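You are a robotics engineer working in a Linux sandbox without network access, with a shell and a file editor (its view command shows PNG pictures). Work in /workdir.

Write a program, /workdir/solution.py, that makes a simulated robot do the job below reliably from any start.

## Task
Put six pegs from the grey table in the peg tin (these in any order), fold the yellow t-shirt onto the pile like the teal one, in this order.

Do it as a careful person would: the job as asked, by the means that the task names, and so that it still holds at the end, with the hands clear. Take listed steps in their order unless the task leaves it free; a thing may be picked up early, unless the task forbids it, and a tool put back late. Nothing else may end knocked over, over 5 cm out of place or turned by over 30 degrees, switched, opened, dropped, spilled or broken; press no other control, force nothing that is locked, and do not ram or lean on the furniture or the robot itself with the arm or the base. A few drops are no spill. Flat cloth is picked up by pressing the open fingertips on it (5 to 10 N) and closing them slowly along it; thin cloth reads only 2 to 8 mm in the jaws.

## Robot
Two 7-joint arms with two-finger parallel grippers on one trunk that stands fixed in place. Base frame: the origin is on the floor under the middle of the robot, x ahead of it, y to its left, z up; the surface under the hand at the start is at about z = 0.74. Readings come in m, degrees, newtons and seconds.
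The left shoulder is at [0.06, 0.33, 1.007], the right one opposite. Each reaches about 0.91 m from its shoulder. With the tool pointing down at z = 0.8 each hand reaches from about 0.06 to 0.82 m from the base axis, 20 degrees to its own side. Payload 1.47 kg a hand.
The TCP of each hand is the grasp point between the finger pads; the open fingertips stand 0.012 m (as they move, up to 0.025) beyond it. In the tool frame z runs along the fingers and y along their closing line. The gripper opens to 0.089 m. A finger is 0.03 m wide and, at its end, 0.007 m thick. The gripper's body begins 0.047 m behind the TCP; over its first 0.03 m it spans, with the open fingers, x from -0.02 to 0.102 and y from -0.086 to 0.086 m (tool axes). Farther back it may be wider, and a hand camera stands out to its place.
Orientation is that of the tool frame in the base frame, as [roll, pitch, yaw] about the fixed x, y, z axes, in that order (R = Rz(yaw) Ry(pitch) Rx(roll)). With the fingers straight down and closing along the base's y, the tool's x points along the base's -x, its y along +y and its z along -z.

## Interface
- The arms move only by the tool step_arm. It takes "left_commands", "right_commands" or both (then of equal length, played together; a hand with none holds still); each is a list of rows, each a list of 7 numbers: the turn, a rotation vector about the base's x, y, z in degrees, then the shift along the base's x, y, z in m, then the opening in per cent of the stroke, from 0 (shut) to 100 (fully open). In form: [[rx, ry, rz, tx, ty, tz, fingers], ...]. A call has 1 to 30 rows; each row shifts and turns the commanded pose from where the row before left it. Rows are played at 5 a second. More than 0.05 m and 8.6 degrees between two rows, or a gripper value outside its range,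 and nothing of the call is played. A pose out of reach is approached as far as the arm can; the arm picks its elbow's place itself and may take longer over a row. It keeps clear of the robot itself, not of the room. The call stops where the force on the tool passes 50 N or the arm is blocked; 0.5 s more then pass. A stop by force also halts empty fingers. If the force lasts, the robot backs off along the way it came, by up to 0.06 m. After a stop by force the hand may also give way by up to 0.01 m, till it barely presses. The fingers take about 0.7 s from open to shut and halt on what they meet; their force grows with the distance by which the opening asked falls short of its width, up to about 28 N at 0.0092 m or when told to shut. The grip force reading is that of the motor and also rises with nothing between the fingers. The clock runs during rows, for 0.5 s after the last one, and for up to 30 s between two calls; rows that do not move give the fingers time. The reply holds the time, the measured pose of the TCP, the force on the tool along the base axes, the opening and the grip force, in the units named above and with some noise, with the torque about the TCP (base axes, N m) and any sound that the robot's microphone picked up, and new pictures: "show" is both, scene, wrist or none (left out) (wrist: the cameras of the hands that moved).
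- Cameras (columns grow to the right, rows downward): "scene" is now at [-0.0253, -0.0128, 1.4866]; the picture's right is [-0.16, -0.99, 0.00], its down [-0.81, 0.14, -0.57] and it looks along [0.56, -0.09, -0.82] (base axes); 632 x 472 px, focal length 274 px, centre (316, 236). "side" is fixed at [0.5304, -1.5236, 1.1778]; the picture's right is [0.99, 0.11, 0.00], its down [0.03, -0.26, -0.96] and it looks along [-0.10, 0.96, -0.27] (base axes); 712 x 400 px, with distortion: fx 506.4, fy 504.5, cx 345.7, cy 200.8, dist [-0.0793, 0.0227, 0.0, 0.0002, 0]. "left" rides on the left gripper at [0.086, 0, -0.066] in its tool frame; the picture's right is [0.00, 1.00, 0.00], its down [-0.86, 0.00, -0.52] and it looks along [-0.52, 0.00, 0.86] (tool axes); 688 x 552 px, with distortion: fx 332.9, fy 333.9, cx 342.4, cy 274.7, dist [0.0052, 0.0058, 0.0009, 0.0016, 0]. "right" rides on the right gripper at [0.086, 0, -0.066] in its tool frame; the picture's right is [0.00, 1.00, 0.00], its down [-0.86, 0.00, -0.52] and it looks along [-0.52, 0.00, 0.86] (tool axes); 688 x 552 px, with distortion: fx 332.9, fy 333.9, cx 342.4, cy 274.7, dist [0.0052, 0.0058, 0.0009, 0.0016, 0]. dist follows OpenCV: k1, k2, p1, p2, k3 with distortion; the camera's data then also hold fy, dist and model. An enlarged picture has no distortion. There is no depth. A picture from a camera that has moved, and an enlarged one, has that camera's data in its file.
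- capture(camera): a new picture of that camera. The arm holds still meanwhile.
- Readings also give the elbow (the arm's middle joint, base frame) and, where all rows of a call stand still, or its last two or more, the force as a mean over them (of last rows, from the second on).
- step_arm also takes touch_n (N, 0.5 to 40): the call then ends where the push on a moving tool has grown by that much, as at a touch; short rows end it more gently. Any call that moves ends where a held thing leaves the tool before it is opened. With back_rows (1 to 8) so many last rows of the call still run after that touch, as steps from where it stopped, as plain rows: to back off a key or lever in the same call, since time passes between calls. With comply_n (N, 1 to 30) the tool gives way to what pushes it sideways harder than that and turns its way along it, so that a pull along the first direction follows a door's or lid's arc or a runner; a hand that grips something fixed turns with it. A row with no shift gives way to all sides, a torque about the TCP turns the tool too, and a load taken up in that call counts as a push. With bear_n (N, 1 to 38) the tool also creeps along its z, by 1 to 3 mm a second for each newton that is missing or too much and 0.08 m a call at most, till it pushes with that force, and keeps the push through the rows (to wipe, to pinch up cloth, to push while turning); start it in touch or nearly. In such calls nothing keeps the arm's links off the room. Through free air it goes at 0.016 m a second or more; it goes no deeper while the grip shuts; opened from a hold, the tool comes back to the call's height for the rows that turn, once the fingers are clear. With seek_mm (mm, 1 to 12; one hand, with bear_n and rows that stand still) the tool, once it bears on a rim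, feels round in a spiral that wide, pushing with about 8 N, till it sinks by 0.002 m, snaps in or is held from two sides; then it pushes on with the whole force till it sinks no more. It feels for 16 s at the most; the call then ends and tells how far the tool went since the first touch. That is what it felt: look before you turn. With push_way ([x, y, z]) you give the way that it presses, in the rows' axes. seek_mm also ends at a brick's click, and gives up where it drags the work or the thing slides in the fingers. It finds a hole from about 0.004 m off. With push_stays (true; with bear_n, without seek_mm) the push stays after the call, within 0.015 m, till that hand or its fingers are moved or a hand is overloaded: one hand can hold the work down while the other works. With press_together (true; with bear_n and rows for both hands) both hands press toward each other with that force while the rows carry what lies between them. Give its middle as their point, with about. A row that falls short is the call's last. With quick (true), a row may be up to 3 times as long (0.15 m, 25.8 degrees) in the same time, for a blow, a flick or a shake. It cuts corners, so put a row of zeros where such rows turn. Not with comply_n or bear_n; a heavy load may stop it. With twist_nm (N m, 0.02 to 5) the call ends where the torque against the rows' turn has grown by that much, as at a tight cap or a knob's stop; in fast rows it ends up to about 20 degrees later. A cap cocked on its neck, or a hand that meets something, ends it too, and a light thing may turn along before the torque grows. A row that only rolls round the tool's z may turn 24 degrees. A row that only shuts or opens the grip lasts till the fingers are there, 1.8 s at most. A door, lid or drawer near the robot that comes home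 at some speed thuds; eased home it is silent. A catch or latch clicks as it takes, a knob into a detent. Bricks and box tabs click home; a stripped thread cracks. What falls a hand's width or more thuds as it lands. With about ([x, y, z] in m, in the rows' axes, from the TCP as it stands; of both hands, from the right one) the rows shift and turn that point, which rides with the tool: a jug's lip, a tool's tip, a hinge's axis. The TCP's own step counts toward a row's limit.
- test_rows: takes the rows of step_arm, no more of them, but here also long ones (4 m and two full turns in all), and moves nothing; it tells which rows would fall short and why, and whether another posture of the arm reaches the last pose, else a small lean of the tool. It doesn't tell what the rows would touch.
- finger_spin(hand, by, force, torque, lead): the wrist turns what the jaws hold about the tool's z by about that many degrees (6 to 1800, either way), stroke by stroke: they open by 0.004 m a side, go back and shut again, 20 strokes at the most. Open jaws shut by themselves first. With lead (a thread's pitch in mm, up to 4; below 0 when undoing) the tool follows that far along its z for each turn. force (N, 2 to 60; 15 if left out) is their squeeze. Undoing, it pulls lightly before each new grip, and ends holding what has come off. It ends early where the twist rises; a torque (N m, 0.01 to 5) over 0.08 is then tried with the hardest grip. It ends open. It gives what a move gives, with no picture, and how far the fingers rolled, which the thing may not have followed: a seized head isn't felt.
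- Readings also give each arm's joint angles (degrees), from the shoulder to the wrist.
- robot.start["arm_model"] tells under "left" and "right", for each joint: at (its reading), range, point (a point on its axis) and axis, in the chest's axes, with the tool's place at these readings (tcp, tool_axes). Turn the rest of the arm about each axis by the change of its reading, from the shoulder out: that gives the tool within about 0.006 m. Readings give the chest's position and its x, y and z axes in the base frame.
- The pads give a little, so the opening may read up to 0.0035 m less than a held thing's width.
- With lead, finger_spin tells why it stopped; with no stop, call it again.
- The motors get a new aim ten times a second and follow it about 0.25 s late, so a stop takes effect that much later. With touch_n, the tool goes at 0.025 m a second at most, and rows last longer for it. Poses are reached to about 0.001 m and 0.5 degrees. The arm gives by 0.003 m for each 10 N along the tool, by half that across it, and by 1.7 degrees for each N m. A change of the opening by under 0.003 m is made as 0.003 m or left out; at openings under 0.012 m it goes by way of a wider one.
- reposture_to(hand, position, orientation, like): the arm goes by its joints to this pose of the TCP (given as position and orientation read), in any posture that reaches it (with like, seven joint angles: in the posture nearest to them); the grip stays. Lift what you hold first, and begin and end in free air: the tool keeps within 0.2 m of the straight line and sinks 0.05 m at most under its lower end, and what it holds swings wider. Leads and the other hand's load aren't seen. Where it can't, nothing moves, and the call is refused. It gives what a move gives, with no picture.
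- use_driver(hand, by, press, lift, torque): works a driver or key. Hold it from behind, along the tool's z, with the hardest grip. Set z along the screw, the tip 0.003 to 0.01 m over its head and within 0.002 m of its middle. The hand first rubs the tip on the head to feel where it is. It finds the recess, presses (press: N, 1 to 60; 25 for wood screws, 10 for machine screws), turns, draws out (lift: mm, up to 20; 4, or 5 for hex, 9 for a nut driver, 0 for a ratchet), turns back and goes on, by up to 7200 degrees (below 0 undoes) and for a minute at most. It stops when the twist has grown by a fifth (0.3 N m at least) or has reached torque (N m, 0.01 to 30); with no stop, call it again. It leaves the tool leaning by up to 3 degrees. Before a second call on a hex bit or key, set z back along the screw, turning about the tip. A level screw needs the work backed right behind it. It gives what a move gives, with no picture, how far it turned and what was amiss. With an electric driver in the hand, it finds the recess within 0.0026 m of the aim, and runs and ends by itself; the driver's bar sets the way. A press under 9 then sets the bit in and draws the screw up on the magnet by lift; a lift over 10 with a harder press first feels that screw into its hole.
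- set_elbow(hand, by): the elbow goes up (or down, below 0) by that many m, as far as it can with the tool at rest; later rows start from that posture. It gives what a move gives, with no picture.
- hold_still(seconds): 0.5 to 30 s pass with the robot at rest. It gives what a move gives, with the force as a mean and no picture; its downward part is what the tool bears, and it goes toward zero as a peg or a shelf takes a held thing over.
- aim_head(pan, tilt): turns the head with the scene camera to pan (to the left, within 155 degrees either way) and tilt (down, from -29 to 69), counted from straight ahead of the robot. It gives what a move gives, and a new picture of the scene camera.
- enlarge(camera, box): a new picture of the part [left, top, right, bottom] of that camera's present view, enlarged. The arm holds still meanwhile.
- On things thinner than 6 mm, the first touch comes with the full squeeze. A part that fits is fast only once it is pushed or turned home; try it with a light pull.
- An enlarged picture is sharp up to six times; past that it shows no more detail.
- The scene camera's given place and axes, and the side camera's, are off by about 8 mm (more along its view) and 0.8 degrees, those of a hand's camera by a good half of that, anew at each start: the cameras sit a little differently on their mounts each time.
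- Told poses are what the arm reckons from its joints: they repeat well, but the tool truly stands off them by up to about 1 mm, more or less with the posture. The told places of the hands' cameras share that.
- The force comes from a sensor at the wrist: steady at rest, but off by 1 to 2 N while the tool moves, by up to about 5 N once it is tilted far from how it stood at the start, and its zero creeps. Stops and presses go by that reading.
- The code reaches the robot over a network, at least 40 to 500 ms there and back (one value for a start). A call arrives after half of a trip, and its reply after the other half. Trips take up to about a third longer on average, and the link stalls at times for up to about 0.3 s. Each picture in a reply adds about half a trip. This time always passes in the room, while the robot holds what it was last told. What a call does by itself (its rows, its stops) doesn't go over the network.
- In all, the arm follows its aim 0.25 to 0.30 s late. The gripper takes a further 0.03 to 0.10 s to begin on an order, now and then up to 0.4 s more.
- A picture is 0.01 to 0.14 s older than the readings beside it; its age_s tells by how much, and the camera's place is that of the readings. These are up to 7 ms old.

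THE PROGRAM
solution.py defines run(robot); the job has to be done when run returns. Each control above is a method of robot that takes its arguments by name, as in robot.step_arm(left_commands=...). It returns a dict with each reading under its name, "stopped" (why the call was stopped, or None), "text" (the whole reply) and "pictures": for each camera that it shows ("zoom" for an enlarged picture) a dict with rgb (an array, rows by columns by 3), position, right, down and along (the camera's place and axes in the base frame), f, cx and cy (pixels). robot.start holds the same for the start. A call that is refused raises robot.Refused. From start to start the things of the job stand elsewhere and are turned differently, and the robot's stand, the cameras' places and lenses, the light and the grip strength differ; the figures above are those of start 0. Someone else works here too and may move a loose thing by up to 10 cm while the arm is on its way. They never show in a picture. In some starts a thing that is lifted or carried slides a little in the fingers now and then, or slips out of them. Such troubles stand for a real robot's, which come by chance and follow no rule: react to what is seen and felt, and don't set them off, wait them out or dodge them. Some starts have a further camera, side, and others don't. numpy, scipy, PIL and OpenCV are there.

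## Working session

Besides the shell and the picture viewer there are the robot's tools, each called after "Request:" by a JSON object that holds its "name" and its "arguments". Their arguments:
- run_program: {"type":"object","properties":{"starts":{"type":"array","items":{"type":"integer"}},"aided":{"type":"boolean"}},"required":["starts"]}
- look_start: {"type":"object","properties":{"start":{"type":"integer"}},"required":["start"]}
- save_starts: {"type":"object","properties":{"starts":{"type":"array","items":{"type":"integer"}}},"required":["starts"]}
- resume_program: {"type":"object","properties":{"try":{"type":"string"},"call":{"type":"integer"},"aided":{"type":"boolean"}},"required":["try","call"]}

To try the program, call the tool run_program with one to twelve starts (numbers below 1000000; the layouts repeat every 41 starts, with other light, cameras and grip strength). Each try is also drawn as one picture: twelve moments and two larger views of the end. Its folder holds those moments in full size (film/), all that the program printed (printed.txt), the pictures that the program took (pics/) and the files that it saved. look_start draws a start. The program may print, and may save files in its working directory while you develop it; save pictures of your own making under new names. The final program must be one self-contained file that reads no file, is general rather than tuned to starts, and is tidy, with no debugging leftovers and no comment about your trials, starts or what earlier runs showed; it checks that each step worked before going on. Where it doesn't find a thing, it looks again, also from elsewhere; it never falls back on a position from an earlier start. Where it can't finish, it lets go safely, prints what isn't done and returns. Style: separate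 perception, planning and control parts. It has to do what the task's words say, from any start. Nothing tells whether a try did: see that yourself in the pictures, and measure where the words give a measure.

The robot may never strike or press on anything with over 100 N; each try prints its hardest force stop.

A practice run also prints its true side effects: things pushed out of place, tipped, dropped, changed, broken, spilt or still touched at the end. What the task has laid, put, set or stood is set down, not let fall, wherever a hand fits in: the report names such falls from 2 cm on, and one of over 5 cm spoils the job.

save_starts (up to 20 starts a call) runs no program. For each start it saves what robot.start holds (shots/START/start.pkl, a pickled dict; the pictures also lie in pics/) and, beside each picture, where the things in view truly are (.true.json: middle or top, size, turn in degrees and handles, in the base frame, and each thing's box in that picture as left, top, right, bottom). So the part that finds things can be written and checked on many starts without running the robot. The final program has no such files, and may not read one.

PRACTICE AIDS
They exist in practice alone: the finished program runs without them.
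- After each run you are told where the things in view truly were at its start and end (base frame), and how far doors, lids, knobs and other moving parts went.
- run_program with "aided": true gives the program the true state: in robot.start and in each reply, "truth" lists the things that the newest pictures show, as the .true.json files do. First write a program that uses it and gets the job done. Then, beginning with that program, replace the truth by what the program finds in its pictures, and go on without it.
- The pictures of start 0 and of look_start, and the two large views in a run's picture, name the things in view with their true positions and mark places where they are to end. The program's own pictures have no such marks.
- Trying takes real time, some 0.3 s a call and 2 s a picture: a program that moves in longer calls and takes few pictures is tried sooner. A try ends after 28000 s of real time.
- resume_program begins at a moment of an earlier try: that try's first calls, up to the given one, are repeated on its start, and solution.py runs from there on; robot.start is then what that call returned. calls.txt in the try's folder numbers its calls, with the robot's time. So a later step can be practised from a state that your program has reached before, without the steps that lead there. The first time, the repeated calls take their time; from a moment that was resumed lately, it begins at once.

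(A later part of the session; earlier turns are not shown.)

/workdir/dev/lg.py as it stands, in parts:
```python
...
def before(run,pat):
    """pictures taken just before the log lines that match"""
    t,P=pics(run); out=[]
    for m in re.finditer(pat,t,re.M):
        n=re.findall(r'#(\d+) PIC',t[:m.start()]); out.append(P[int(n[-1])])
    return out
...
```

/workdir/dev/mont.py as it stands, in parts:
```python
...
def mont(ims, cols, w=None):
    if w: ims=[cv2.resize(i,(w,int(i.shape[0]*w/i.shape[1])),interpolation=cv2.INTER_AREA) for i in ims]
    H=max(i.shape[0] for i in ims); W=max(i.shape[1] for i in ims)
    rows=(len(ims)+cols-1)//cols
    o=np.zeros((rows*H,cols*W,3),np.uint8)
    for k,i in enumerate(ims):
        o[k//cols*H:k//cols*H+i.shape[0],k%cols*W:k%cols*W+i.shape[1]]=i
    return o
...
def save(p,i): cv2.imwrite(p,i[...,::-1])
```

Request:
{"name": "run_program", "arguments": {"starts": [135,143,145,146,149,160,161,131,138,144,151,163], "aided": true}}

```text
start 135: the program ran to its end; ended at 561 s after 268 calls; force stops 0; side effects: tee pile was pushed out of place; picture: runs/012_start135/film.png
truly, at the start (base frame, m): peg middle [0.579, 0.355, 0.748], turned -133.0 degrees; peg tin top [0.737, 0.338, 0.744], turned -13.0 degrees; peg middle [0.445, 0.264, 0.748], turned 103.0 degrees; peg middle [0.562, -0.468, 0.748], turned -13.0 degrees; peg middle [0.514, -0.579, 0.748], turned -104.0 degrees; peg middle [0.567, -0.371, 0.748], turned -38.0 degrees; peg middle [0.589, 0.141, 0.748], turned 90.0 degrees; yellow t-shirt middle [0.676, -0.105, 0.742], its own corners (two of the hem, then the upper outer ends) [[0.445, 0.062, 0.742], [0.445, -0.271, 0.742], [0.791, -0.357, 0.743], [0.791, 0.148, 0.743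]], the middle of its top edge [0.879, -0.105, 0.742], 100% lying open
truly, at the end (base frame, m): peg middle [0.738, 0.384, 0.752], turned -179.0 degrees; peg tin top [0.737, 0.338, 0.744], turned -13.0 degrees; peg middle [0.745, 0.306, 0.752], turned -177.0 degrees; peg middle [0.744, 0.346, 0.752], turned -179.0 degrees; peg middle [0.738, 0.362, 0.752], turned 0.0 degrees; peg middle [0.738, 0.327, 0.752], turned 1.0 degrees; peg middle [0.737, 0.336, 0.764], turned 1.0 degrees; yellow t-shirt middle [0.811, -0.531, 0.796], its own corners (two of the hem, then the upper outer ends) [[0.857, -0.483, 0.783], [0.911, -0.567, 0.79], [0.871, -0.485, 0.788], [0.858, -0.524, 0.787]], the middle of its top edge [0.92, -0.483, 0.783], 30% lying open
truly, parts that move: blue mailer left inner wall turns from 90 (shut) to 0 (open) degrees: 0 at the start, 0 to 0 on the way, 0 at the end; blue mailer left outer wall turns from 90 (shut) to 0 (open) degrees: -0 at the start, -0 to -0 on the way, -0 at the end; blue mailer left front ear turns from 90 (shut) to 0 (open) degrees: -0 at the start, -0 to -0 on the way, -0 at the end; blue mailer left wall top turns from 90 (shut) to 0 (open) degrees: 0 at the start, 0 to 0 on the way, 0 at the end; blue mailer left lid wing turns from 90 (shut) to 0 (open) degrees: 0 at the start, 0 to 0 on the way, 0 at the end; blue mailer left back ear turns from 90 (shut) to 0 (open) degrees: 0 at the start, 0 to 0 on the way, 0 at the end

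start 143: the program ran to its end; ended at 476 s after 244 calls; force stops 1, the hardest at 50 N; side effects: tee pile was pushed out of place; picture: runs/012_start143/film.png
truly, at the start (base frame, m): peg middle [0.526, -0.192, 0.748], turned 18.0 degrees; peg tin top [0.754, 0.421, 0.744], turned -96.0 degrees; peg middle [0.56, 0.506, 0.748], turned 149.0 degrees; peg middle [0.614, -0.529, 0.748], turned 104.0 degrees; peg middle [0.546, -0.453, 0.748], turned -116.0 degrees; peg middle [0.745, 0.559, 0.748], turned -168.0 degrees; peg middle [0.604, 0.422, 0.748], turned -5.0 degrees; yellow t-shirt middle [0.676, 0.045, 0.742], its own corners (two of the hem, then the upper outer ends) [[0.445, 0.212, 0.742], [0.445, -0.121, 0.742], [0.791, -0.207, 0.743], [0.791, 0.297, 0.743]], the middle of its top edge [0.879, 0.045, 0.742], 100% lying open
truly, at the end (base frame, m): peg middle [0.753, 0.453, 0.752], turned -172.0 degrees; peg tin top [0.754, 0.421, 0.744], turned -96.0 degrees; peg middle [0.764, 0.379, 0.752], turned -172.0 degrees; peg middle [0.756, 0.421, 0.752], turned 8.0 degrees; peg middle [0.756, 0.438, 0.752], turned -172.0 degrees; peg middle [0.759, 0.402, 0.752], turned -173.0 degrees; peg middle [0.74, 0.419, 0.767], turned 8.0 degrees; yellow t-shirt middle [0.719, -0.322, 0.793], its own corners (two of the hem, then the upper outer ends) [[0.835, -0.282, 0.786], [0.781, -0.41, 0.785], [0.792, -0.309, 0.791], [0.772, -0.355, 0.787]], the middle of its top edge [0.831, -0.345, 0.78], 30% lying open; fudge box middle [0.585, -0.66, 0.75], turned -8.0 degrees
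truly, parts that move: blue mailer left inner wall turns from 90 (shut) to 0 (open) degrees: 0 at the start, 0 to 0 on the way, 0 at the end; blue mailer left wall top turns from 90 (shut) to 0 (open) degrees: 0 at the start, 0 to 0 on the way, 0 at the end; blue mailer left outer wall turns from 90 (shut) to 0 (open) degrees: -0 at the start, -0 to -0 on the way, -0 at the end; blue mailer left front ear turns from 90 (shut) to 0 (open) degrees: -0 at the start, -0 to -0 on the way, -0 at the end; blue mailer left back ear turns from 90 (shut) to 0 (open) degrees: 0 at the start, 0 to 0 on the way, 0 at the end; blue mailer left lid wing turns from 90 (shut) to 0 (open) degrees: 0 at the start, 0 to 0 on the way, 0 at the end
Not done: fold the shirt onto the pile; the arm was stopped (stopped in row 20 (right hand): the force on the tool passed its limit at 50 N (the readings are from after the stop); the commanded pose is now the measured one).

start 145: the program ran to its end; ended at 438 s after 240 calls; force stops 0; side effects: none; picture: runs/012_start145/film.png
truly, at the start (base frame, m): peg middle [0.474, -0.295, 0.748], turned -95.0 degrees; peg middle [0.531, 0.602, 0.748], turned -127.0 degrees; peg middle [0.606, 0.421, 0.748], turned -141.0 degrees; peg middle [0.491, 0.369, 0.748], turned -151.0 degrees; peg middle [0.486, -0.493, 0.748], turned -118.0 degrees; peg middle [0.563, -0.169, 0.748], turned -37.0 degrees; yellow t-shirt middle [0.676, 0.095, 0.742], its own corners (two of the hem, then the upper outer ends) [[0.445, 0.262, 0.742], [0.445, -0.071, 0.742], [0.791, -0.157, 0.743], [0.791, 0.347, 0.743]], the middle of its top edge [0.879, 0.095, 0.742], 100% lying open; folded teal t-shirt middle [0.766, -0.336, 0.771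], turned -81.0 degrees
truly, at the end (base frame, m): peg middle [0.753, 0.569, 0.752], turned -167.0 degrees; peg tin top [0.765, 0.52, 0.744], turned -8.0 degrees; peg middle [0.764, 0.492, 0.752], turned 178.0 degrees; peg middle [0.764, 0.531, 0.752], turned -172.0 degrees; peg middle [0.763, 0.547, 0.752], turned 9.0 degrees; peg middle [0.771, 0.512, 0.752], turned 6.0 degrees; peg middle [0.77, 0.522, 0.764], turned -173.0 degrees; yellow t-shirt middle [0.752, -0.34, 0.796], its own corners (two of the hem, then the upper outer ends) [[0.823, -0.281, 0.783], [0.843, -0.368, 0.787], [0.802, -0.282, 0.807], [0.824, -0.352, 0.79]], the middle of its top edge [0.864, -0.314, 0.783], 28% lying open; fudge box middle [0.585, -0.61, 0.75], turned -8.0 degrees
truly, parts that move: blue mailer left inner wall turns from 90 (shut) to 0 (open) degrees: 0 at the start, 0 to 0 on the way, 0 at the end; blue mailer left wall top turns from 90 (shut) to 0 (open) degrees: 0 at the start, 0 to 0 on the way, 0 at the end; blue mailer left front ear turns from 90 (shut) to 0 (open) degrees: -0 at the start, -0 to -0 on the way, -0 at the end; blue mailer left outer wall turns from 90 (shut) to 0 (open) degrees: -0 at the start, -0 to -0 on the way, -0 at the end; blue mailer left back ear turns from 90 (shut) to 0 (open) degrees: 0 at the start, 0 to 0 on the way, 0 at the end; blue mailer left lid wing turns from 90 (shut) to 0 (open) degrees: 0 at the start, 0 to 0 on the way, 0 at the end

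start 146: the program ran to its end; ended at 464 s after 250 calls; force stops 0; side effects: tee pile was pushed out of place; picture: runs/012_start146/film.png
truly, at the start (base frame, m): peg middle [0.482, -0.648, 0.748], turned -61.0 degrees; peg tin top [0.881, 0.364, 0.744], turned -118.0 degrees; peg middle [0.603, -0.255, 0.748], turned 10.0 degrees; peg middle [0.555, -0.63, 0.748], turned -105.0 degrees; peg middle [0.677, 0.351, 0.748], turned 82.0 degrees; peg middle [0.498, 0.229, 0.748], turned 86.0 degrees; peg middle [0.573, 0.347, 0.748], turned 132.0 degrees; yellow t-shirt middle [0.676, -0.055, 0.742], its own corners (two of the hem, then the upper outer ends) [[0.444, 0.112, 0.742], [0.445, -0.221, 0.742], [0.791, -0.307, 0.743], [0.791, 0.198, 0.743]], the middle of its top edge [0.879, -0.055, 0.742], 100% lying open; folded teal t-shirt middle [0.733, -0.466, 0.771], turned -90.0 degrees; folded blue t-shirt middle [0.743, -0.463, 0.75], turned -92.0 degrees
truly, at the end (base frame, m): peg middle [0.884, 0.417, 0.752], turned -179.0 degrees; peg tin top [0.881, 0.364, 0.744], turned -118.0 degrees; peg middle [0.881, 0.335, 0.752], turned 1.0 degrees; peg middle [0.887, 0.381, 0.752], turned -179.0 degrees; peg middle [0.894, 0.4, 0.752], turned 5.0 degrees; peg middle [0.884, 0.36, 0.752], turned 1.0 degrees; peg middle [0.883, 0.37, 0.763], turned 1.0 degrees; yellow t-shirt middle [0.557, -0.461, 0.795], its own corners (two of the hem, then the upper outer ends) [[0.632, -0.437, 0.786], [0.643, -0.518, 0.786], [0.616, -0.428, 0.805], [0.603, -0.476, 0.788]], the middle of its top edge [0.675, -0.465, 0.783], 29% lying open; folded teal t-shirt middle [0.569, -0.45, 0.771], turned -91.0 degrees; folded blue t-shirt middle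 [0.582, -0.412, 0.75], turned -85.0 degrees
truly, parts that move: blue mailer left inner wall turns from 90 (shut) to 0 (open) degrees: 0 at the start, 0 to 0 on the way, 0 at the end; blue mailer left wall top turns from 90 (shut) to 0 (open) degrees: 0 at the start, 0 to 0 on the way, 0 at the end; blue mailer left outer wall turns from 90 (shut) to 0 (open) degrees: -0 at the start, -0 to -0 on the way, -0 at the end; blue mailer left front ear turns from 90 (shut) to 0 (open) degrees: -0 at the start, -0 to -0 on the way, -0 at the end; blue mailer left back ear turns from 90 (shut) to 0 (open) degrees: 0 at the start, 0 to 0 on the way, 0 at the end; blue mailer left lid wing turns from 90 (shut) to 0 (open) degrees: 0 at the start, 0 to 0 on the way, 0 at the end
Not done: fold the shirt onto the pile; the arm was stopped (stopped in row 4 (right hand): the held thing left the tool; the commanded pose is now the measured one).

start 149: the program ran to its end; ended at 452 s after 227 calls; force stops 0; side effects: tee pile was pushed out of place; picture: runs/012_start149/film.png
truly, at the start (base frame, m): peg middle [0.59, 0.156, 0.748], turned 149.0 degrees; peg tin top [0.767, 0.39, 0.744], turned -68.0 degrees; peg middle [0.559, 0.346, 0.748], turned -15.0 degrees; peg middle [0.491, 0.426, 0.748], turned -5.0 degrees; peg middle [0.487, -0.577, 0.748], turned -25.0 degrees; peg middle [0.513, -0.435, 0.748], turned 78.0 degrees; peg middle [0.491, -0.666, 0.748], turned 9.0 degrees; yellow t-shirt middle [0.676, -0.055, 0.742], its own corners (two of the hem, then the upper outer ends) [[0.444, 0.112, 0.742], [0.445, -0.221, 0.742], [0.791, -0.307, 0.743], [0.791, 0.198, 0.743]], the middle of its top edge [0.879, -0.055, 0.742],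 100% lying open; folded teal t-shirt middle [0.751, -0.451, 0.771], turned -90.0 degrees; folded blue t-shirt middle [0.761, -0.448, 0.75], turned -93.0 degrees
truly, at the end (base frame, m): peg middle [0.744, 0.443, 0.752], turned 21.0 degrees; peg tin top [0.767, 0.39, 0.744], turned -68.0 degrees; peg middle [0.77, 0.341, 0.752], turned 4.0 degrees; peg middle [0.77, 0.398, 0.752], turned -171.0 degrees; peg middle [0.765, 0.414, 0.752], turned -172.0 degrees; peg middle [0.769, 0.376, 0.752], turned 5.0 degrees; peg middle [0.768, 0.387, 0.763], turned 6.0 degrees; yellow t-shirt middle [0.68, -0.035, 0.748], its own corners (two of the hem, then the upper outer ends) [[0.448, -0.006, 0.742], [0.455, -0.064, 0.741], [0.805, -0.015, 0.745], [0.802, -0.055, 0.741]], the middle of its top edge [0.874, -0.033, 0.749], 48% lying open
truly, parts that move: blue mailer left inner wall turns from 90 (shut) to 0 (open) degrees: 0 at the start, 0 to 0 on the way, 0 at the end; blue mailer left wall top turns from 90 (shut) to 0 (open) degrees: 0 at the start, 0 to 0 on the way, 0 at the end; blue mailer left front ear turns from 90 (shut) to 0 (open) degrees: -0 at the start, -0 to -0 on the way, -0 at the end; blue mailer left outer wall turns from 90 (shut) to 0 (open) degrees: -0 at the start, -0 to -0 on the way, -0 at the end; blue mailer left back ear turns from 90 (shut) to 0 (open) degrees: 0 at the start, 0 to 0 on the way, 0 at the end; blue mailer left lid wing turns from 90 (shut) to 0 (open) degrees: 0 at the start, 0 to 0 on the way, 0 at the end
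Not done: fold the shirt onto the pile; the pile cannot be brought within reach of both hands.

start 160: the program ran to its end; ended at 334 s after 179 calls; force stops 0; side effects: none; picture: runs/012_start160/film.png
truly, at the start (base frame, m): peg middle [0.772, 0.375, 0.748], turned 86.0 degrees; peg tin top [0.935, 0.37, 0.744], turned -103.0 degrees; peg middle [0.652, 0.273, 0.748], turned -7.0 degrees; peg middle [0.414, -0.31, 0.748], turned 69.0 degrees; peg middle [0.594, 0.363, 0.748], turned 161.0 degrees; peg middle [0.51, -0.338, 0.748], turned 83.0 degrees; peg middle [0.487, -0.459, 0.748], turned 90.0 degrees; yellow t-shirt middle [0.626, -0.005, 0.742], its own corners (two of the hem, then the upper outer ends) [[0.395, 0.162, 0.742], [0.395, -0.171, 0.742], [0.741, -0.257, 0.743], [0.741, 0.247, 0.743]], the middle of its top edge [0.829, -0.005, 0.742], 100% lying open
truly, at the end (base frame, m): peg middle [0.937, 0.406, 0.752], turned 168.0 degrees; peg tin top [0.935, 0.37, 0.744], turned -103.0 degrees; peg middle [0.909, 0.328, 0.752], turned -14.0 degrees; peg middle [0.926, 0.358, 0.752], turned -13.0 degrees; peg middle [0.934, 0.43, 0.752], turned 167.0 degrees; peg middle [0.924, 0.389, 0.752], turned 168.0 degrees; peg middle [0.487, -0.459, 0.748], turned 90.0 degrees; yellow t-shirt middle [0.626, -0.005, 0.742], its own corners (two of the hem, then the upper outer ends) [[0.395, 0.162, 0.742], [0.395, -0.171, 0.742], [0.741, -0.257, 0.743], [0.741, 0.247, 0.743]], the middle of its top edge [0.829, -0.005, 0.742], 100% lying open; fudge box middle [0.535, -0.71, 0.75], turned -8.0 degrees
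Not done: put the pegs in the tin, fold the shirt onto the pile; only 5 of the pegs were put in the tin.

start 161: the program ran to its end; ended at 404 s after 214 calls; force stops 0; side effects: none; picture: runs/012_start161/film.png
truly, at the start (base frame, m): peg middle [0.675, 0.363, 0.748], turned -71.0 degrees; peg tin top [0.859, 0.384, 0.744], turned 87.0 degrees; peg middle [0.482, 0.456, 0.748], turned -5.0 degrees; peg middle [0.431, -0.635, 0.748], turned 85.0 degrees; peg middle [0.513, -0.468, 0.748], turned -103.0 degrees; peg middle [0.53, 0.188, 0.748], turned 170.0 degrees; peg middle [0.491, -0.35, 0.748], turned 94.0 degrees; yellow t-shirt middle [0.652, -0.039, 0.742], its own corners (two of the hem, then the upper outer ends) [[0.424, 0.133, 0.742], [0.417, -0.2, 0.742], [0.761, -0.294, 0.743], [0.772, 0.211, 0.743]], the middle of its top edge [0.855, -0.043, 0.742], 100% lying open
truly, at the end (base frame, m): peg middle [0.861, 0.418, 0.752], turned 1.0 degrees; peg tin top [0.859, 0.384, 0.744], turned 87.0 degrees; peg middle [0.861, 0.326, 0.752], turned 1.0 degrees; peg middle [0.865, 0.384, 0.752], turned -176.0 degrees; peg middle [0.872, 0.402, 0.752], turned -177.0 degrees; peg middle [0.863, 0.368, 0.752], turned 2.0 degrees; peg middle [0.864, 0.393, 0.765], turned -177.0 degrees; yellow t-shirt middle [0.697, -0.478, 0.797], its own corners (two of the hem, then the upper outer ends) [[0.743, -0.399, 0.788], [0.781, -0.487, 0.786], [0.749, -0.421, 0.792], [0.743, -0.458, 0.784]], the middle of its top edge [0.802, -0.424, 0.783], 29% lying open; fudge box middle [0.535, -0.76, 0.75], turned -8.0 degrees
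truly, parts that move: blue mailer left inner wall turns from 90 (shut) to 0 (open) degrees: 0 at the start, 0 to 0 on the way, 0 at the end; blue mailer left wall top turns from 90 (shut) to 0 (open) degrees: 0 at the start, 0 to 0 on the way, 0 at the end; blue mailer left outer wall turns from 90 (shut) to 0 (open) degrees: -0 at the start, -0 to -0 on the way, -0 at the end; blue mailer left front ear turns from 90 (shut) to 0 (open) degrees: -0 at the start, -0 to -0 on the way, -0 at the end; blue mailer left back ear turns from 90 (shut) to 0 (open) degrees: 0 at the start, 0 to 0 on the way, 0 at the end

start 131: the program ran to its end; ended at 473 s after 250 calls; force stops 0; side effects: none; picture: runs/012_start131/film.png
truly, at the start (base frame, m): peg middle [0.515, -0.426, 0.748], turned 80.0 degrees; peg tin top [0.63, 0.27, 0.744], turned -90.0 degrees; peg middle [0.445, -0.502, 0.748], turned -127.0 degrees; peg middle [0.462, 0.37, 0.748], turned -126.0 degrees; peg middle [0.455, 0.22, 0.748], turned 143.0 degrees; peg middle [0.88, 0.201, 0.748], turned 31.0 degrees; peg middle [0.514, -0.698, 0.748], turned 87.0 degrees; yellow t-shirt middle [0.626, -0.105, 0.742], its own corners (two of the hem, then the upper outer ends) [[0.395, 0.062, 0.742], [0.395, -0.271, 0.742], [0.741, -0.357, 0.743], [0.741, 0.148, 0.743]], the middle of its top edge [0.829, -0.105, 0.742], 100% lying open; peg tin middle [0.63, 0.27, 0.765], turned -90.0 degrees
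truly, at the end (base frame, m): peg middle [0.64, 0.334, 0.752], turned 174.0 degrees; peg tin top [0.63, 0.27, 0.744], turned -90.0 degrees; peg middle [0.645, 0.217, 0.752], turned -5.0 degrees; peg middle [0.63, 0.265, 0.752], turned 174.0 degrees; peg middle [0.637, 0.304, 0.752], turned 173.0 degrees; peg middle [0.632, 0.248, 0.752], turned 174.0 degrees; peg middle [0.634, 0.284, 0.752], turned 173.0 degrees; yellow t-shirt middle [0.669, -0.51, 0.795], its own corners (two of the hem, then the upper outer ends) [[0.728, -0.472, 0.789], [0.751, -0.591, 0.791], [0.739, -0.479, 0.793], [0.721, -0.519, 0.789]], the middle of its top edge [0.787, -0.487, 0.781], 30% lying open
truly, parts that move: blue mailer left inner wall turns from 90 (shut) to 0 (open) degrees: 0 at the start, 0 to 0 on the way, 0 at the end; blue mailer left wall top turns from 90 (shut) to 0 (open) degrees: 0 at the start, 0 to 0 on the way, 0 at the end; blue mailer left outer wall turns from 90 (shut) to 0 (open) degrees: -0 at the start, -0 to -0 on the way, -0 at the end; blue mailer left front ear turns from 90 (shut) to 0 (open) degrees: -0 at the start, -0 to -0 on the way, -0 at the end; blue mailer left back ear turns from 90 (shut) to 0 (open) degrees: 0 at the start, 0 to 0 on the way, 0 at the end; blue mailer left lid wing turns from 90 (shut) to 0 (open) degrees: 0 at the start, 0 to 0 on the way, 0 at the end

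start 138: the program ran to its end; ended at 385 s after 216 calls; force stops 0; side effects: none; picture: runs/012_start138/film.png
truly, at the start (base frame, m): peg middle [0.546, 0.586, 0.748], turned -66.0 degrees; peg tin top [0.696, 0.529, 0.744], turned -55.0 degrees; peg middle [0.525, -0.151, 0.748], turned -3.0 degrees; peg middle [0.496, -0.482, 0.748], turned 80.0 degrees; peg middle [0.542, 0.316, 0.748], turned 170.0 degrees; peg middle [0.488, 0.397, 0.748], turned -51.0 degrees; peg middle [0.504, -0.343, 0.748], turned -109.0 degrees; yellow t-shirt middle [0.626, 0.095, 0.742], its own corners (two of the hem, then the upper outer ends) [[0.394, 0.262, 0.742], [0.395, -0.071, 0.742], [0.741, -0.157, 0.743], [0.741, 0.348, 0.743]], the middle of its top edge [0.829, 0.095, 0.742], 100% lying open; folded teal t-shirt middle [0.694, -0.32, 0.771], turned -60.0 degrees; peg tin middle [0.696, 0.529, 0.765], turned -55.0 degrees; folded blue t-shirt middle [0.7, -0.316, 0.75], turned -63.0 degrees
truly, at the end (base frame, m): peg middle [0.686, 0.579, 0.752], turned -163.0 degrees; peg tin top [0.696, 0.529, 0.744], turned -55.0 degrees; peg middle [0.712, 0.478, 0.752], turned 17.0 degrees; peg middle [0.697, 0.534, 0.752], turned -162.0 degrees; peg middle [0.69, 0.551, 0.752], turned 17.0 degrees; peg middle [0.71, 0.496, 0.752], turned -163.0 degrees; peg middle [0.705, 0.513, 0.752], turned -163.0 degrees; yellow t-shirt middle [0.684, -0.323, 0.793], its own corners (two of the hem, then the upper outer ends) [[0.74, -0.208, 0.79], [0.808, -0.367, 0.773], [0.742, -0.289, 0.796], [0.749, -0.306, 0.791]], the middle of its top edge [0.777, -0.272, 0.786], 30% lying open; fudge box middle [0.535, -0.61, 0.75], turned -8.0 degrees; blue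 mailer left inner wall middle [0.53, -0.743, 0.741], turned to 0.0 degrees (shut 90.0, open 0.0); blue mailer left front ear middle [0.445, -0.826, 0.741], turned to -0.0 degrees (shut 90.0, open 0.0); blue mailer left wall top middle [0.53, -0.778, 0.741], turned to 0.0 degrees (shut 90.0, open 0.0)
truly, parts that move: blue mailer left inner wall turns from 90 (shut) to 0 (open) degrees: 0 at the start, 0 to 0 on the way, 0 at the end; blue mailer left front ear turns from 90 (shut) to 0 (open) degrees: -0 at the start, -0 to -0 on the way, -0 at the end; blue mailer left wall top turns from 90 (shut) to 0 (open) degrees: 0 at the start, 0 to 0 on the way, 0 at the end; blue mailer left outer wall turns from 90 (shut) to 0 (open) degrees: -0 at the start, -0 to -0 on the way, -0 at the end; blue mailer left back ear turns from 90 (shut) to 0 (open) degrees: 0 at the start, 0 to 0 on the way, 0 at the end; blue mailer left lid wing turns from 90 (shut) to 0 (open) degrees: 0 at the start, 0 to 0 on the way, 0 at the end
Not done: fold the shirt onto the pile; the arm was stopped (stopped in row 3 (right hand): the held thing left the tool; the commanded pose is now the measured one).

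start 144: the program ran to its end; ended at 319 s after 168 calls; force stops 0; side effects: none; picture: runs/012_start144/film.png
truly, at the start (base frame, m): peg middle [0.312, -0.175, 0.748], turned -88.0 degrees; peg tin top [0.724, 0.584, 0.744], turned 57.0 degrees; peg middle [0.516, 0.527, 0.748], turned 16.0 degrees; peg middle [0.329, -0.379, 0.748], turned -110.0 degrees; peg middle [0.362, -0.234, 0.748], turned -88.0 degrees; peg middle [0.411, 0.439, 0.748], turned 125.0 degrees; peg middle [0.279, 0.479, 0.748], turned 101.0 degrees; yellow t-shirt middle [0.468, 0.16, 0.742], its own corners (two of the hem, then the upper outer ends) [[0.236, 0.327, 0.742], [0.237, -0.006, 0.742], [0.583, -0.092, 0.743], [0.583, 0.413, 0.743]], the middle of its top edge [0.671, 0.16, 0.742], 100% lying open; folded teal t-shirt middle [0.523, -0.259, 0.771], turned -86.0 degrees; folded blue t-shirt middle [0.535, -0.252, 0.75], turned -89.0 degrees; peg tin middle [0.724, 0.584, 0.765], turned 57.0 degrees
truly, at the end (base frame, m): peg middle [0.713, 0.619, 0.752], turned 21.0 degrees; peg tin top [0.724, 0.584, 0.744], turned 57.0 degrees; peg middle [0.741, 0.541, 0.752], turned 21.0 degrees; peg middle [0.732, 0.574, 0.752], turned -163.0 degrees; peg middle [0.718, 0.601, 0.752], turned 22.0 degrees; peg middle [0.736, 0.557, 0.752], turned 21.0 degrees; peg middle [0.732, 0.59, 0.755], turned 20.0 degrees; yellow t-shirt middle [0.518, -0.26, 0.796], its own corners (two of the hem, then the upper outer ends) [[0.592, -0.235, 0.79], [0.591, -0.291, 0.788], [0.595, -0.235, 0.799], [0.567, -0.27, 0.799]], the middle of its top edge [0.634, -0.243, 0.783], 29% lying open; fudge box middle [0.385, -0.56, 0.75], turned -8.0 degrees; blue mailer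 left inner wall middle [0.38, -0.693, 0.741], turned to 0.0 degrees (shut 90.0, open 0.0); blue mailer left wall top middle [0.38, -0.728, 0.741], turned to 0.0 degrees (shut 90.0, open 0.0); blue mailer left front ear middle [0.295, -0.776, 0.741], turned to -0.0 degrees (shut 90.0, open 0.0); blue mailer left outer wall middle [0.38, -0.764, 0.741], turned to -0.0 degrees (shut 90.0, open 0.0); blue mailer left back ear middle [0.465, -0.776, 0.741], turned to 0.0 degrees (shut 90.0, open 0.0)
truly, parts that move: blue mailer left inner wall turns from 90 (shut) to 0 (open) degrees: 0 at the start, 0 to 0 on the way, 0 at the end; blue mailer left wall top turns from 90 (shut) to 0 (open) degrees: 0 at the start, 0 to 0 on the way, 0 at the end; blue mailer left outer wall turns from 90 (shut) to 0 (open) degrees: -0 at the start, -0 to -0 on the way, -0 at the end; blue mailer left front ear turns from 90 (shut) to 0 (open) degrees: -0 at the start, -0 to -0 on the way, -0 at the end; blue mailer left back ear turns from 90 (shut) to 0 (open) degrees: 0 at the start, 0 to 0 on the way, 0 at the end

start 151: the program ran to its end; ended at 398 s after 226 calls; force stops 0; side effects: none; picture: runs/012_start151/film.png
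truly, at the start (base frame, m): peg middle [0.393, 0.194, 0.748], turned 3.0 degrees; peg tin top [0.563, 0.319, 0.744], turned 108.0 degrees; peg middle [0.353, -0.589, 0.748], turned -32.0 degrees; peg middle [0.353, -0.454, 0.748], turned 9.0 degrees; peg middle [0.349, -0.693, 0.748], turned 135.0 degrees; peg middle [0.324, 0.291, 0.748], turned 80.0 degrees; peg middle [0.403, 0.303, 0.748], turned 95.0 degrees; yellow t-shirt middle [0.526, -0.105, 0.742], its own corners (two of the hem, then the upper outer ends) [[0.295, 0.062, 0.742], [0.295, -0.271, 0.742], [0.641, -0.357, 0.743], [0.641, 0.148, 0.743]], the middle of its top edge [0.729, -0.105, 0.742], 100% lying open; folded teal t-shirt middle [0.562, -0.536, 0.771], turned -66.0 degrees; folded blue t-shirt middle [0.57, -0.529, 0.75], turned -68.0 degrees
truly, at the end (base frame, m): peg middle [0.569, 0.377, 0.752], turned -176.0 degrees; peg tin top [0.564, 0.319, 0.744], turned 108.0 degrees; peg middle [0.562, 0.265, 0.752], turned -1.0 degrees; peg middle [0.559, 0.295, 0.752], turned -6.0 degrees; peg middle [0.605, 0.331, 0.752], turned -45.0 degrees; peg middle [0.564, 0.315, 0.752], turned -12.0 degrees; peg middle [0.566, 0.329, 0.758], turned 164.0 degrees; yellow t-shirt middle [0.564, -0.547, 0.795], its own corners (two of the hem, then the upper outer ends) [[0.607, -0.489, 0.786], [0.659, -0.561, 0.789], [0.63, -0.497, 0.784], [0.615, -0.535, 0.787]], the middle of its top edge [0.664, -0.48, 0.783], 30% lying open; folded teal t-shirt middle [0.568, -0.532, 0.771], turned -61.0 degrees; folded blue t-shirt middle [0.567, -0.517, 0.75], turned -57.0 degrees; fudge box middle [0.435, -0.81, 0.75], turned -8.0 degrees
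truly, parts that move: blue mailer left inner wall turns from 90 (shut) to 0 (open) degrees: 0 at the start, 0 to 0 on the way, 0 at the end; blue mailer left wall top turns from 90 (shut) to 0 (open) degrees: 0 at the start, 0 to 0 on the way, 0 at the end; blue mailer left outer wall turns from 90 (shut) to 0 (open) degrees: -0 at the start, -0 to -0 on the way, -0 at the end; blue mailer left front ear turns from 90 (shut) to 0 (open) degrees: -0 at the start, -0 to -0 on the way, -0 at the end; blue mailer left back ear turns from 90 (shut) to 0 (open) degrees: 0 at the start, 0 to 0 on the way, 0 at the end; blue mailer left lid wing turns from 90 (shut) to 0 (open) degrees: 0 at the start, 0 to 0 on the way, 0 at the end

start 163: the program ran to its end; ended at 434 s after 212 calls; force stops 0; side effects: none; picture: runs/012_start163/film.png
truly, at the start (base frame, m): peg middle [0.423, -0.55, 0.748], turned -82.0 degrees; peg tin top [0.547, 0.511, 0.744], turned 5.0 degrees; peg middle [0.316, -0.419, 0.748], turned 27.0 degrees; peg middle [0.296, 0.475, 0.748], turned 148.0 degrees; peg middle [0.425, 0.337, 0.748], turned -15.0 degrees; peg middle [0.342, -0.22, 0.748], turned 4.0 degrees; peg middle [0.679, 0.339, 0.748], turned -30.0 degrees; yellow t-shirt middle [0.476, 0.045, 0.742], its own corners (two of the hem, then the upper outer ends) [[0.244, 0.212, 0.742], [0.245, -0.121, 0.742], [0.591, -0.207, 0.743], [0.591, 0.298, 0.743]], the middle of its top edge [0.679, 0.045, 0.742], 100% lying open; folded teal t-shirt middle [0.51, -0.367, 0.771], turned -87.0 degrees; folded blue t-shirt middle [0.521, -0.361, 0.75], turned -89.0 degrees; peg tin middle [0.547, 0.511, 0.765], turned 5.0 degrees
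truly, at the end (base frame, m): peg middle [0.543, 0.559, 0.752], turned 7.0 degrees; peg tin top [0.547, 0.511, 0.744], turned 5.0 degrees; peg middle [0.551, 0.478, 0.752], turned 10.0 degrees; peg middle [0.546, 0.519, 0.752], turned 22.0 degrees; peg middle [0.541, 0.534, 0.752], turned -158.0 degrees; peg middle [0.557, 0.495, 0.752], turned -170.0 degrees; peg middle [0.554, 0.508, 0.76], turned -164.0 degrees; yellow t-shirt middle [0.503, -0.374, 0.794], its own corners (two of the hem, then the upper outer ends) [[0.582, -0.336, 0.79], [0.6, -0.435, 0.787], [0.579, -0.349, 0.791], [0.549, -0.399, 0.786]], the middle of its top edge [0.618, -0.364, 0.783], 30% lying open; fudge box middle [0.385, -0.66, 0.75], turned -8.0 degrees; peg tin middle [0.547, 0.511, 0.765], turned 5.0 degrees; folded teal t-shirt middle [0.51, -0.362, 0.771], turned -85.0 degrees; blue mailer left inner wall middle [0.38, -0.793, 0.741], turned to 0.0 degrees (shut 90.0, open 0.0); folded blue t-shirt middle [0.522, -0.348, 0.75], turned -83.0 degrees; blue mailer left wall top middle [0.38, -0.828, 0.741], turned to 0.0 degrees (shut 90.0, open 0.0); blue mailer left outer wall middle [0.38, -0.864, 0.741], turned to -0.0 degrees (shut 90.0, open 0.0); blue mailer left front ear middle [0.295, -0.876, 0.741], turned to -0.0 degrees (shut 90.0, open 0.0)
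truly, parts that move: blue mailer left inner wall turns from 90 (shut) to 0 (open) degrees: 0 at the start, 0 to 0 on the way, 0 at the end; blue mailer left outer wall turns from 90 (shut) to 0 (open) degrees: -0 at the start, -0 to -0 on the way, -0 at the end; blue mailer left front ear turns from 90 (shut) to 0 (open) degrees: -0 at the start, -0 to -0 on the way, -0 at the end; blue mailer left wall top turns from 90 (shut) to 0 (open) degrees: 0 at the start, 0 to 0 on the way, 0 at the end; blue mailer left back ear turns from 90 (shut) to 0 (open) degrees: 0 at the start, 0 to 0 on the way, 0 at the end; blue mailer left lid wing turns from 90 (shut) to 0 (open) degrees: 0 at the start, 0 to 0 on the way, 0 at the end
```

```bash
cd /workdir; ls runs/012_start145 runs/012_start145/film; cat dev/multi.py; cat dev/lg.py; cat dev/ed.py; for s in 135 143 145 146 149 160 161 131 138 144 151 163; do echo "== $s $(grep -o ' r[0-9]* ' runs/012_start$s/log.txt | tail -1)"; done
```

```text
runs/012_start145:
calls.txt
film
film.png
log.txt
pics
printed.txt
solution.py

runs/012_start145/film:
00_0s.png
01_22s.png
02_54s.png
03_72s.png
04_96s.png
05_123s.png
06_154s.png
07_196s.png
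08_242s.png
09_290s.png
10_363s.png
11_438s.png
import sys,glob,os; sys.path.insert(0,'/workdir/dev')
from mont import *
# usage: multi.py runprefix cols width name[:box] [starts...]   name may be glob; index with @n
pre=sys.argv[1]; cols=int(sys.argv[2]); w=int(sys.argv[3]); names=sys.argv[4].split('+'); S=sys.argv[5:]
runs=[f for s in S for f in glob.glob(f'/workdir/runs/{pre}_start{s}')] if S else sorted(glob.glob(f'/workdir/runs/{pre}_start*'))
ims=[]
for run in runs:
  for n in names:
    box=None; idx=None
    if ':' in n: n,b=n.split(':'); box=[int(v) for v in b.split(',')]
    if '@' in n: n,i=n.split('@'); idx=int(i)
    fs=sorted(glob.glob(f'{run}/pics/{n}*.png') or glob.glob(f'{run}/{n}*.png') or glob.glob(f'{run}/{n}*.jpg'))
    if idx is not None: fs=fs[idx:idx+1] if idx>=0 else fs[idx:][:1]
    for f in fs:
        i=cv2.imread(f)[...,::-1]
        if box: i=i[box[1]:box[3],box[0]:box[2]]
        i=cv2.resize(i,(w,int(i.shape[0]*w/i.shape[1])),interpolation=cv2.INTER_AREA if w<i.shape[1] else cv2.INTER_CUBIC)
        i=np.ascontiguousarray(i); cv2.putText(i,run.split('_start')[1]+' '+os.path.basename(f)[:-4],(4,14),0,0.45,(255,0,255),1)
        ims.append(i)
save('/workdir/dev/m0.png',mont(ims,cols))
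import re,glob
def pics(run):
    t=open(f'{run}/log.txt').read()
    allp=[int(x) for x in re.findall(r'#(\d+) PIC',t)]
    fs=sorted(f for f in glob.glob(f'{run}/pics/*.png') if '/000_' not in f)
    return t,dict(zip(allp,fs))
def before(run,pat):
    """pictures taken just before the log lines that match"""
    t,P=pics(run); out=[]
    for m in re.finditer(pat,t,re.M):
        n=re.findall(r'#(\d+) PIC',t[:m.start()]); out.append(P[int(n[-1])])
    return out
def after(run,pat):
    t,P=pics(run); out=[]
    for m in re.finditer(pat,t,re.M):
        n=re.findall(r'#(\d+) PIC',t[m.end():]); out.append(P[int(n[0])])
    return out
def sub(f,*pairs):
    s=open(f).read()
    for a,b in pairs:
        assert a in s,(f,a); s=s.replace(a,b)
    open(f,'w').write(s)
def cut(f,a,b,new):
    s=open(f).read(); i=s.index(a); j=s.index(b,i) if b else len(s)
    open(f,'w').write(s[:i]+new+s[j:])
H,V,W,P,C,J=['/workdir/dev/parts/'+n for n in ('0_head.py','1_perc.py','1_percb.py','2_plan.py','3_ctrl.py','4_job.py')]
== 135  r13 
== 143  r15 
== 145  r14 
== 146  r1 
== 149  r14 
== 160  r497 
== 161  r12 
== 131  r12 
== 138  r1 
== 144  r11 
== 151  r1 
== 163  r10 
```

View /workdir/runs/012_start145/film.png

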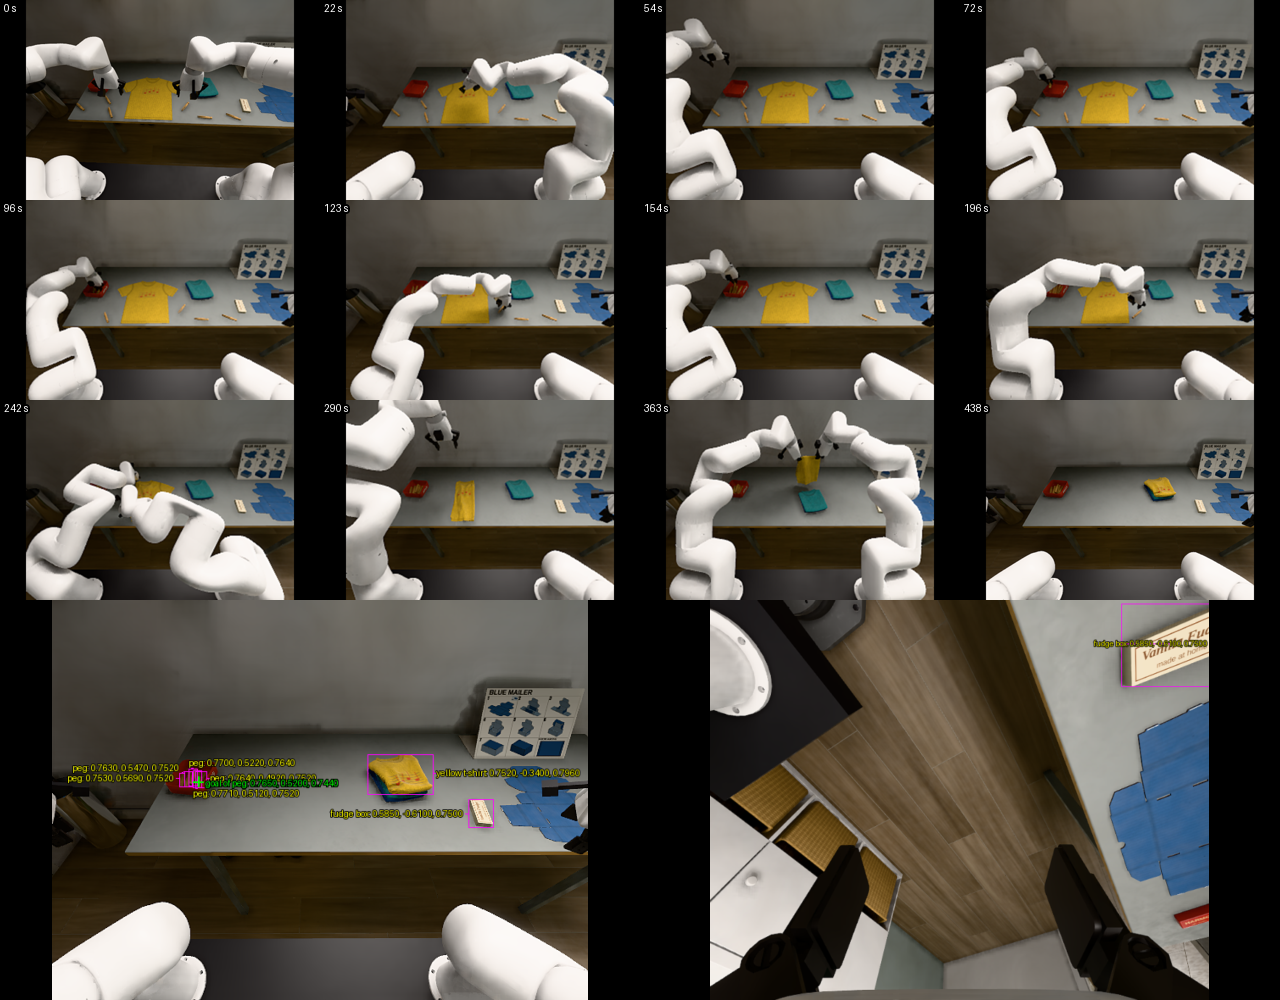

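```bash
cd /workdir/dev; cat mont.py; cat > pk.py <<'E'
import sys; sys.path.insert(0,'/workdir/dev')
from lg import *; from mont import *
import cv2, numpy as np, os
pre=sys.argv[1]; pat=sys.argv[2]; idx=[int(i) for i in sys.argv[3].split(',')]; cols=int(sys.argv[4]); w=int(sys.argv[5])
ims=[]
for s in sys.argv[6:]:
    run=f'/workdir/runs/{pre}_start{s}'
    fs=before(run,pat)
    for i in idx:
        if not fs or i>=len(fs) or -i>len(fs): continue
        f=fs[i]; im=cv2.imread(f)[...,::-1]
        im=np.ascontiguousarray(cv2.resize(im,(w,int(im.shape[0]*w/im.shape[1])),interpolation=cv2.INTER_AREA))
        cv2.putText(im,s+' '+os.path.basename(f)[:-4],(4,14),0,0.45,(255,0,255),1); ims.append(im)
save('/workdir/dev/m0.png',mont(ims,cols))
E
python3 pk.py 012 '^find_packet' 0,-1 4 420 135 143 145 146 161 131 151 163
```

```text
import sys, pickle, numpy as np, cv2
def mont(ims, cols, w=None):
    if w: ims=[cv2.resize(i,(w,int(i.shape[0]*w/i.shape[1])),interpolation=cv2.INTER_AREA) for i in ims]
    H=max(i.shape[0] for i in ims); W=max(i.shape[1] for i in ims)
    rows=(len(ims)+cols-1)//cols
    o=np.zeros((rows*H,cols*W,3),np.uint8)
    for k,i in enumerate(ims):
        o[k//cols*H:k//cols*H+i.shape[0],k%cols*W:k%cols*W+i.shape[1]]=i
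    return o
def lab(i,t):
    i=np.ascontiguousarray(i).copy(); cv2.putText(i,str(t),(5,25),0,0.8,(255,0,255),2); return i
def save(p,i): cv2.imwrite(p,i[...,::-1])
```

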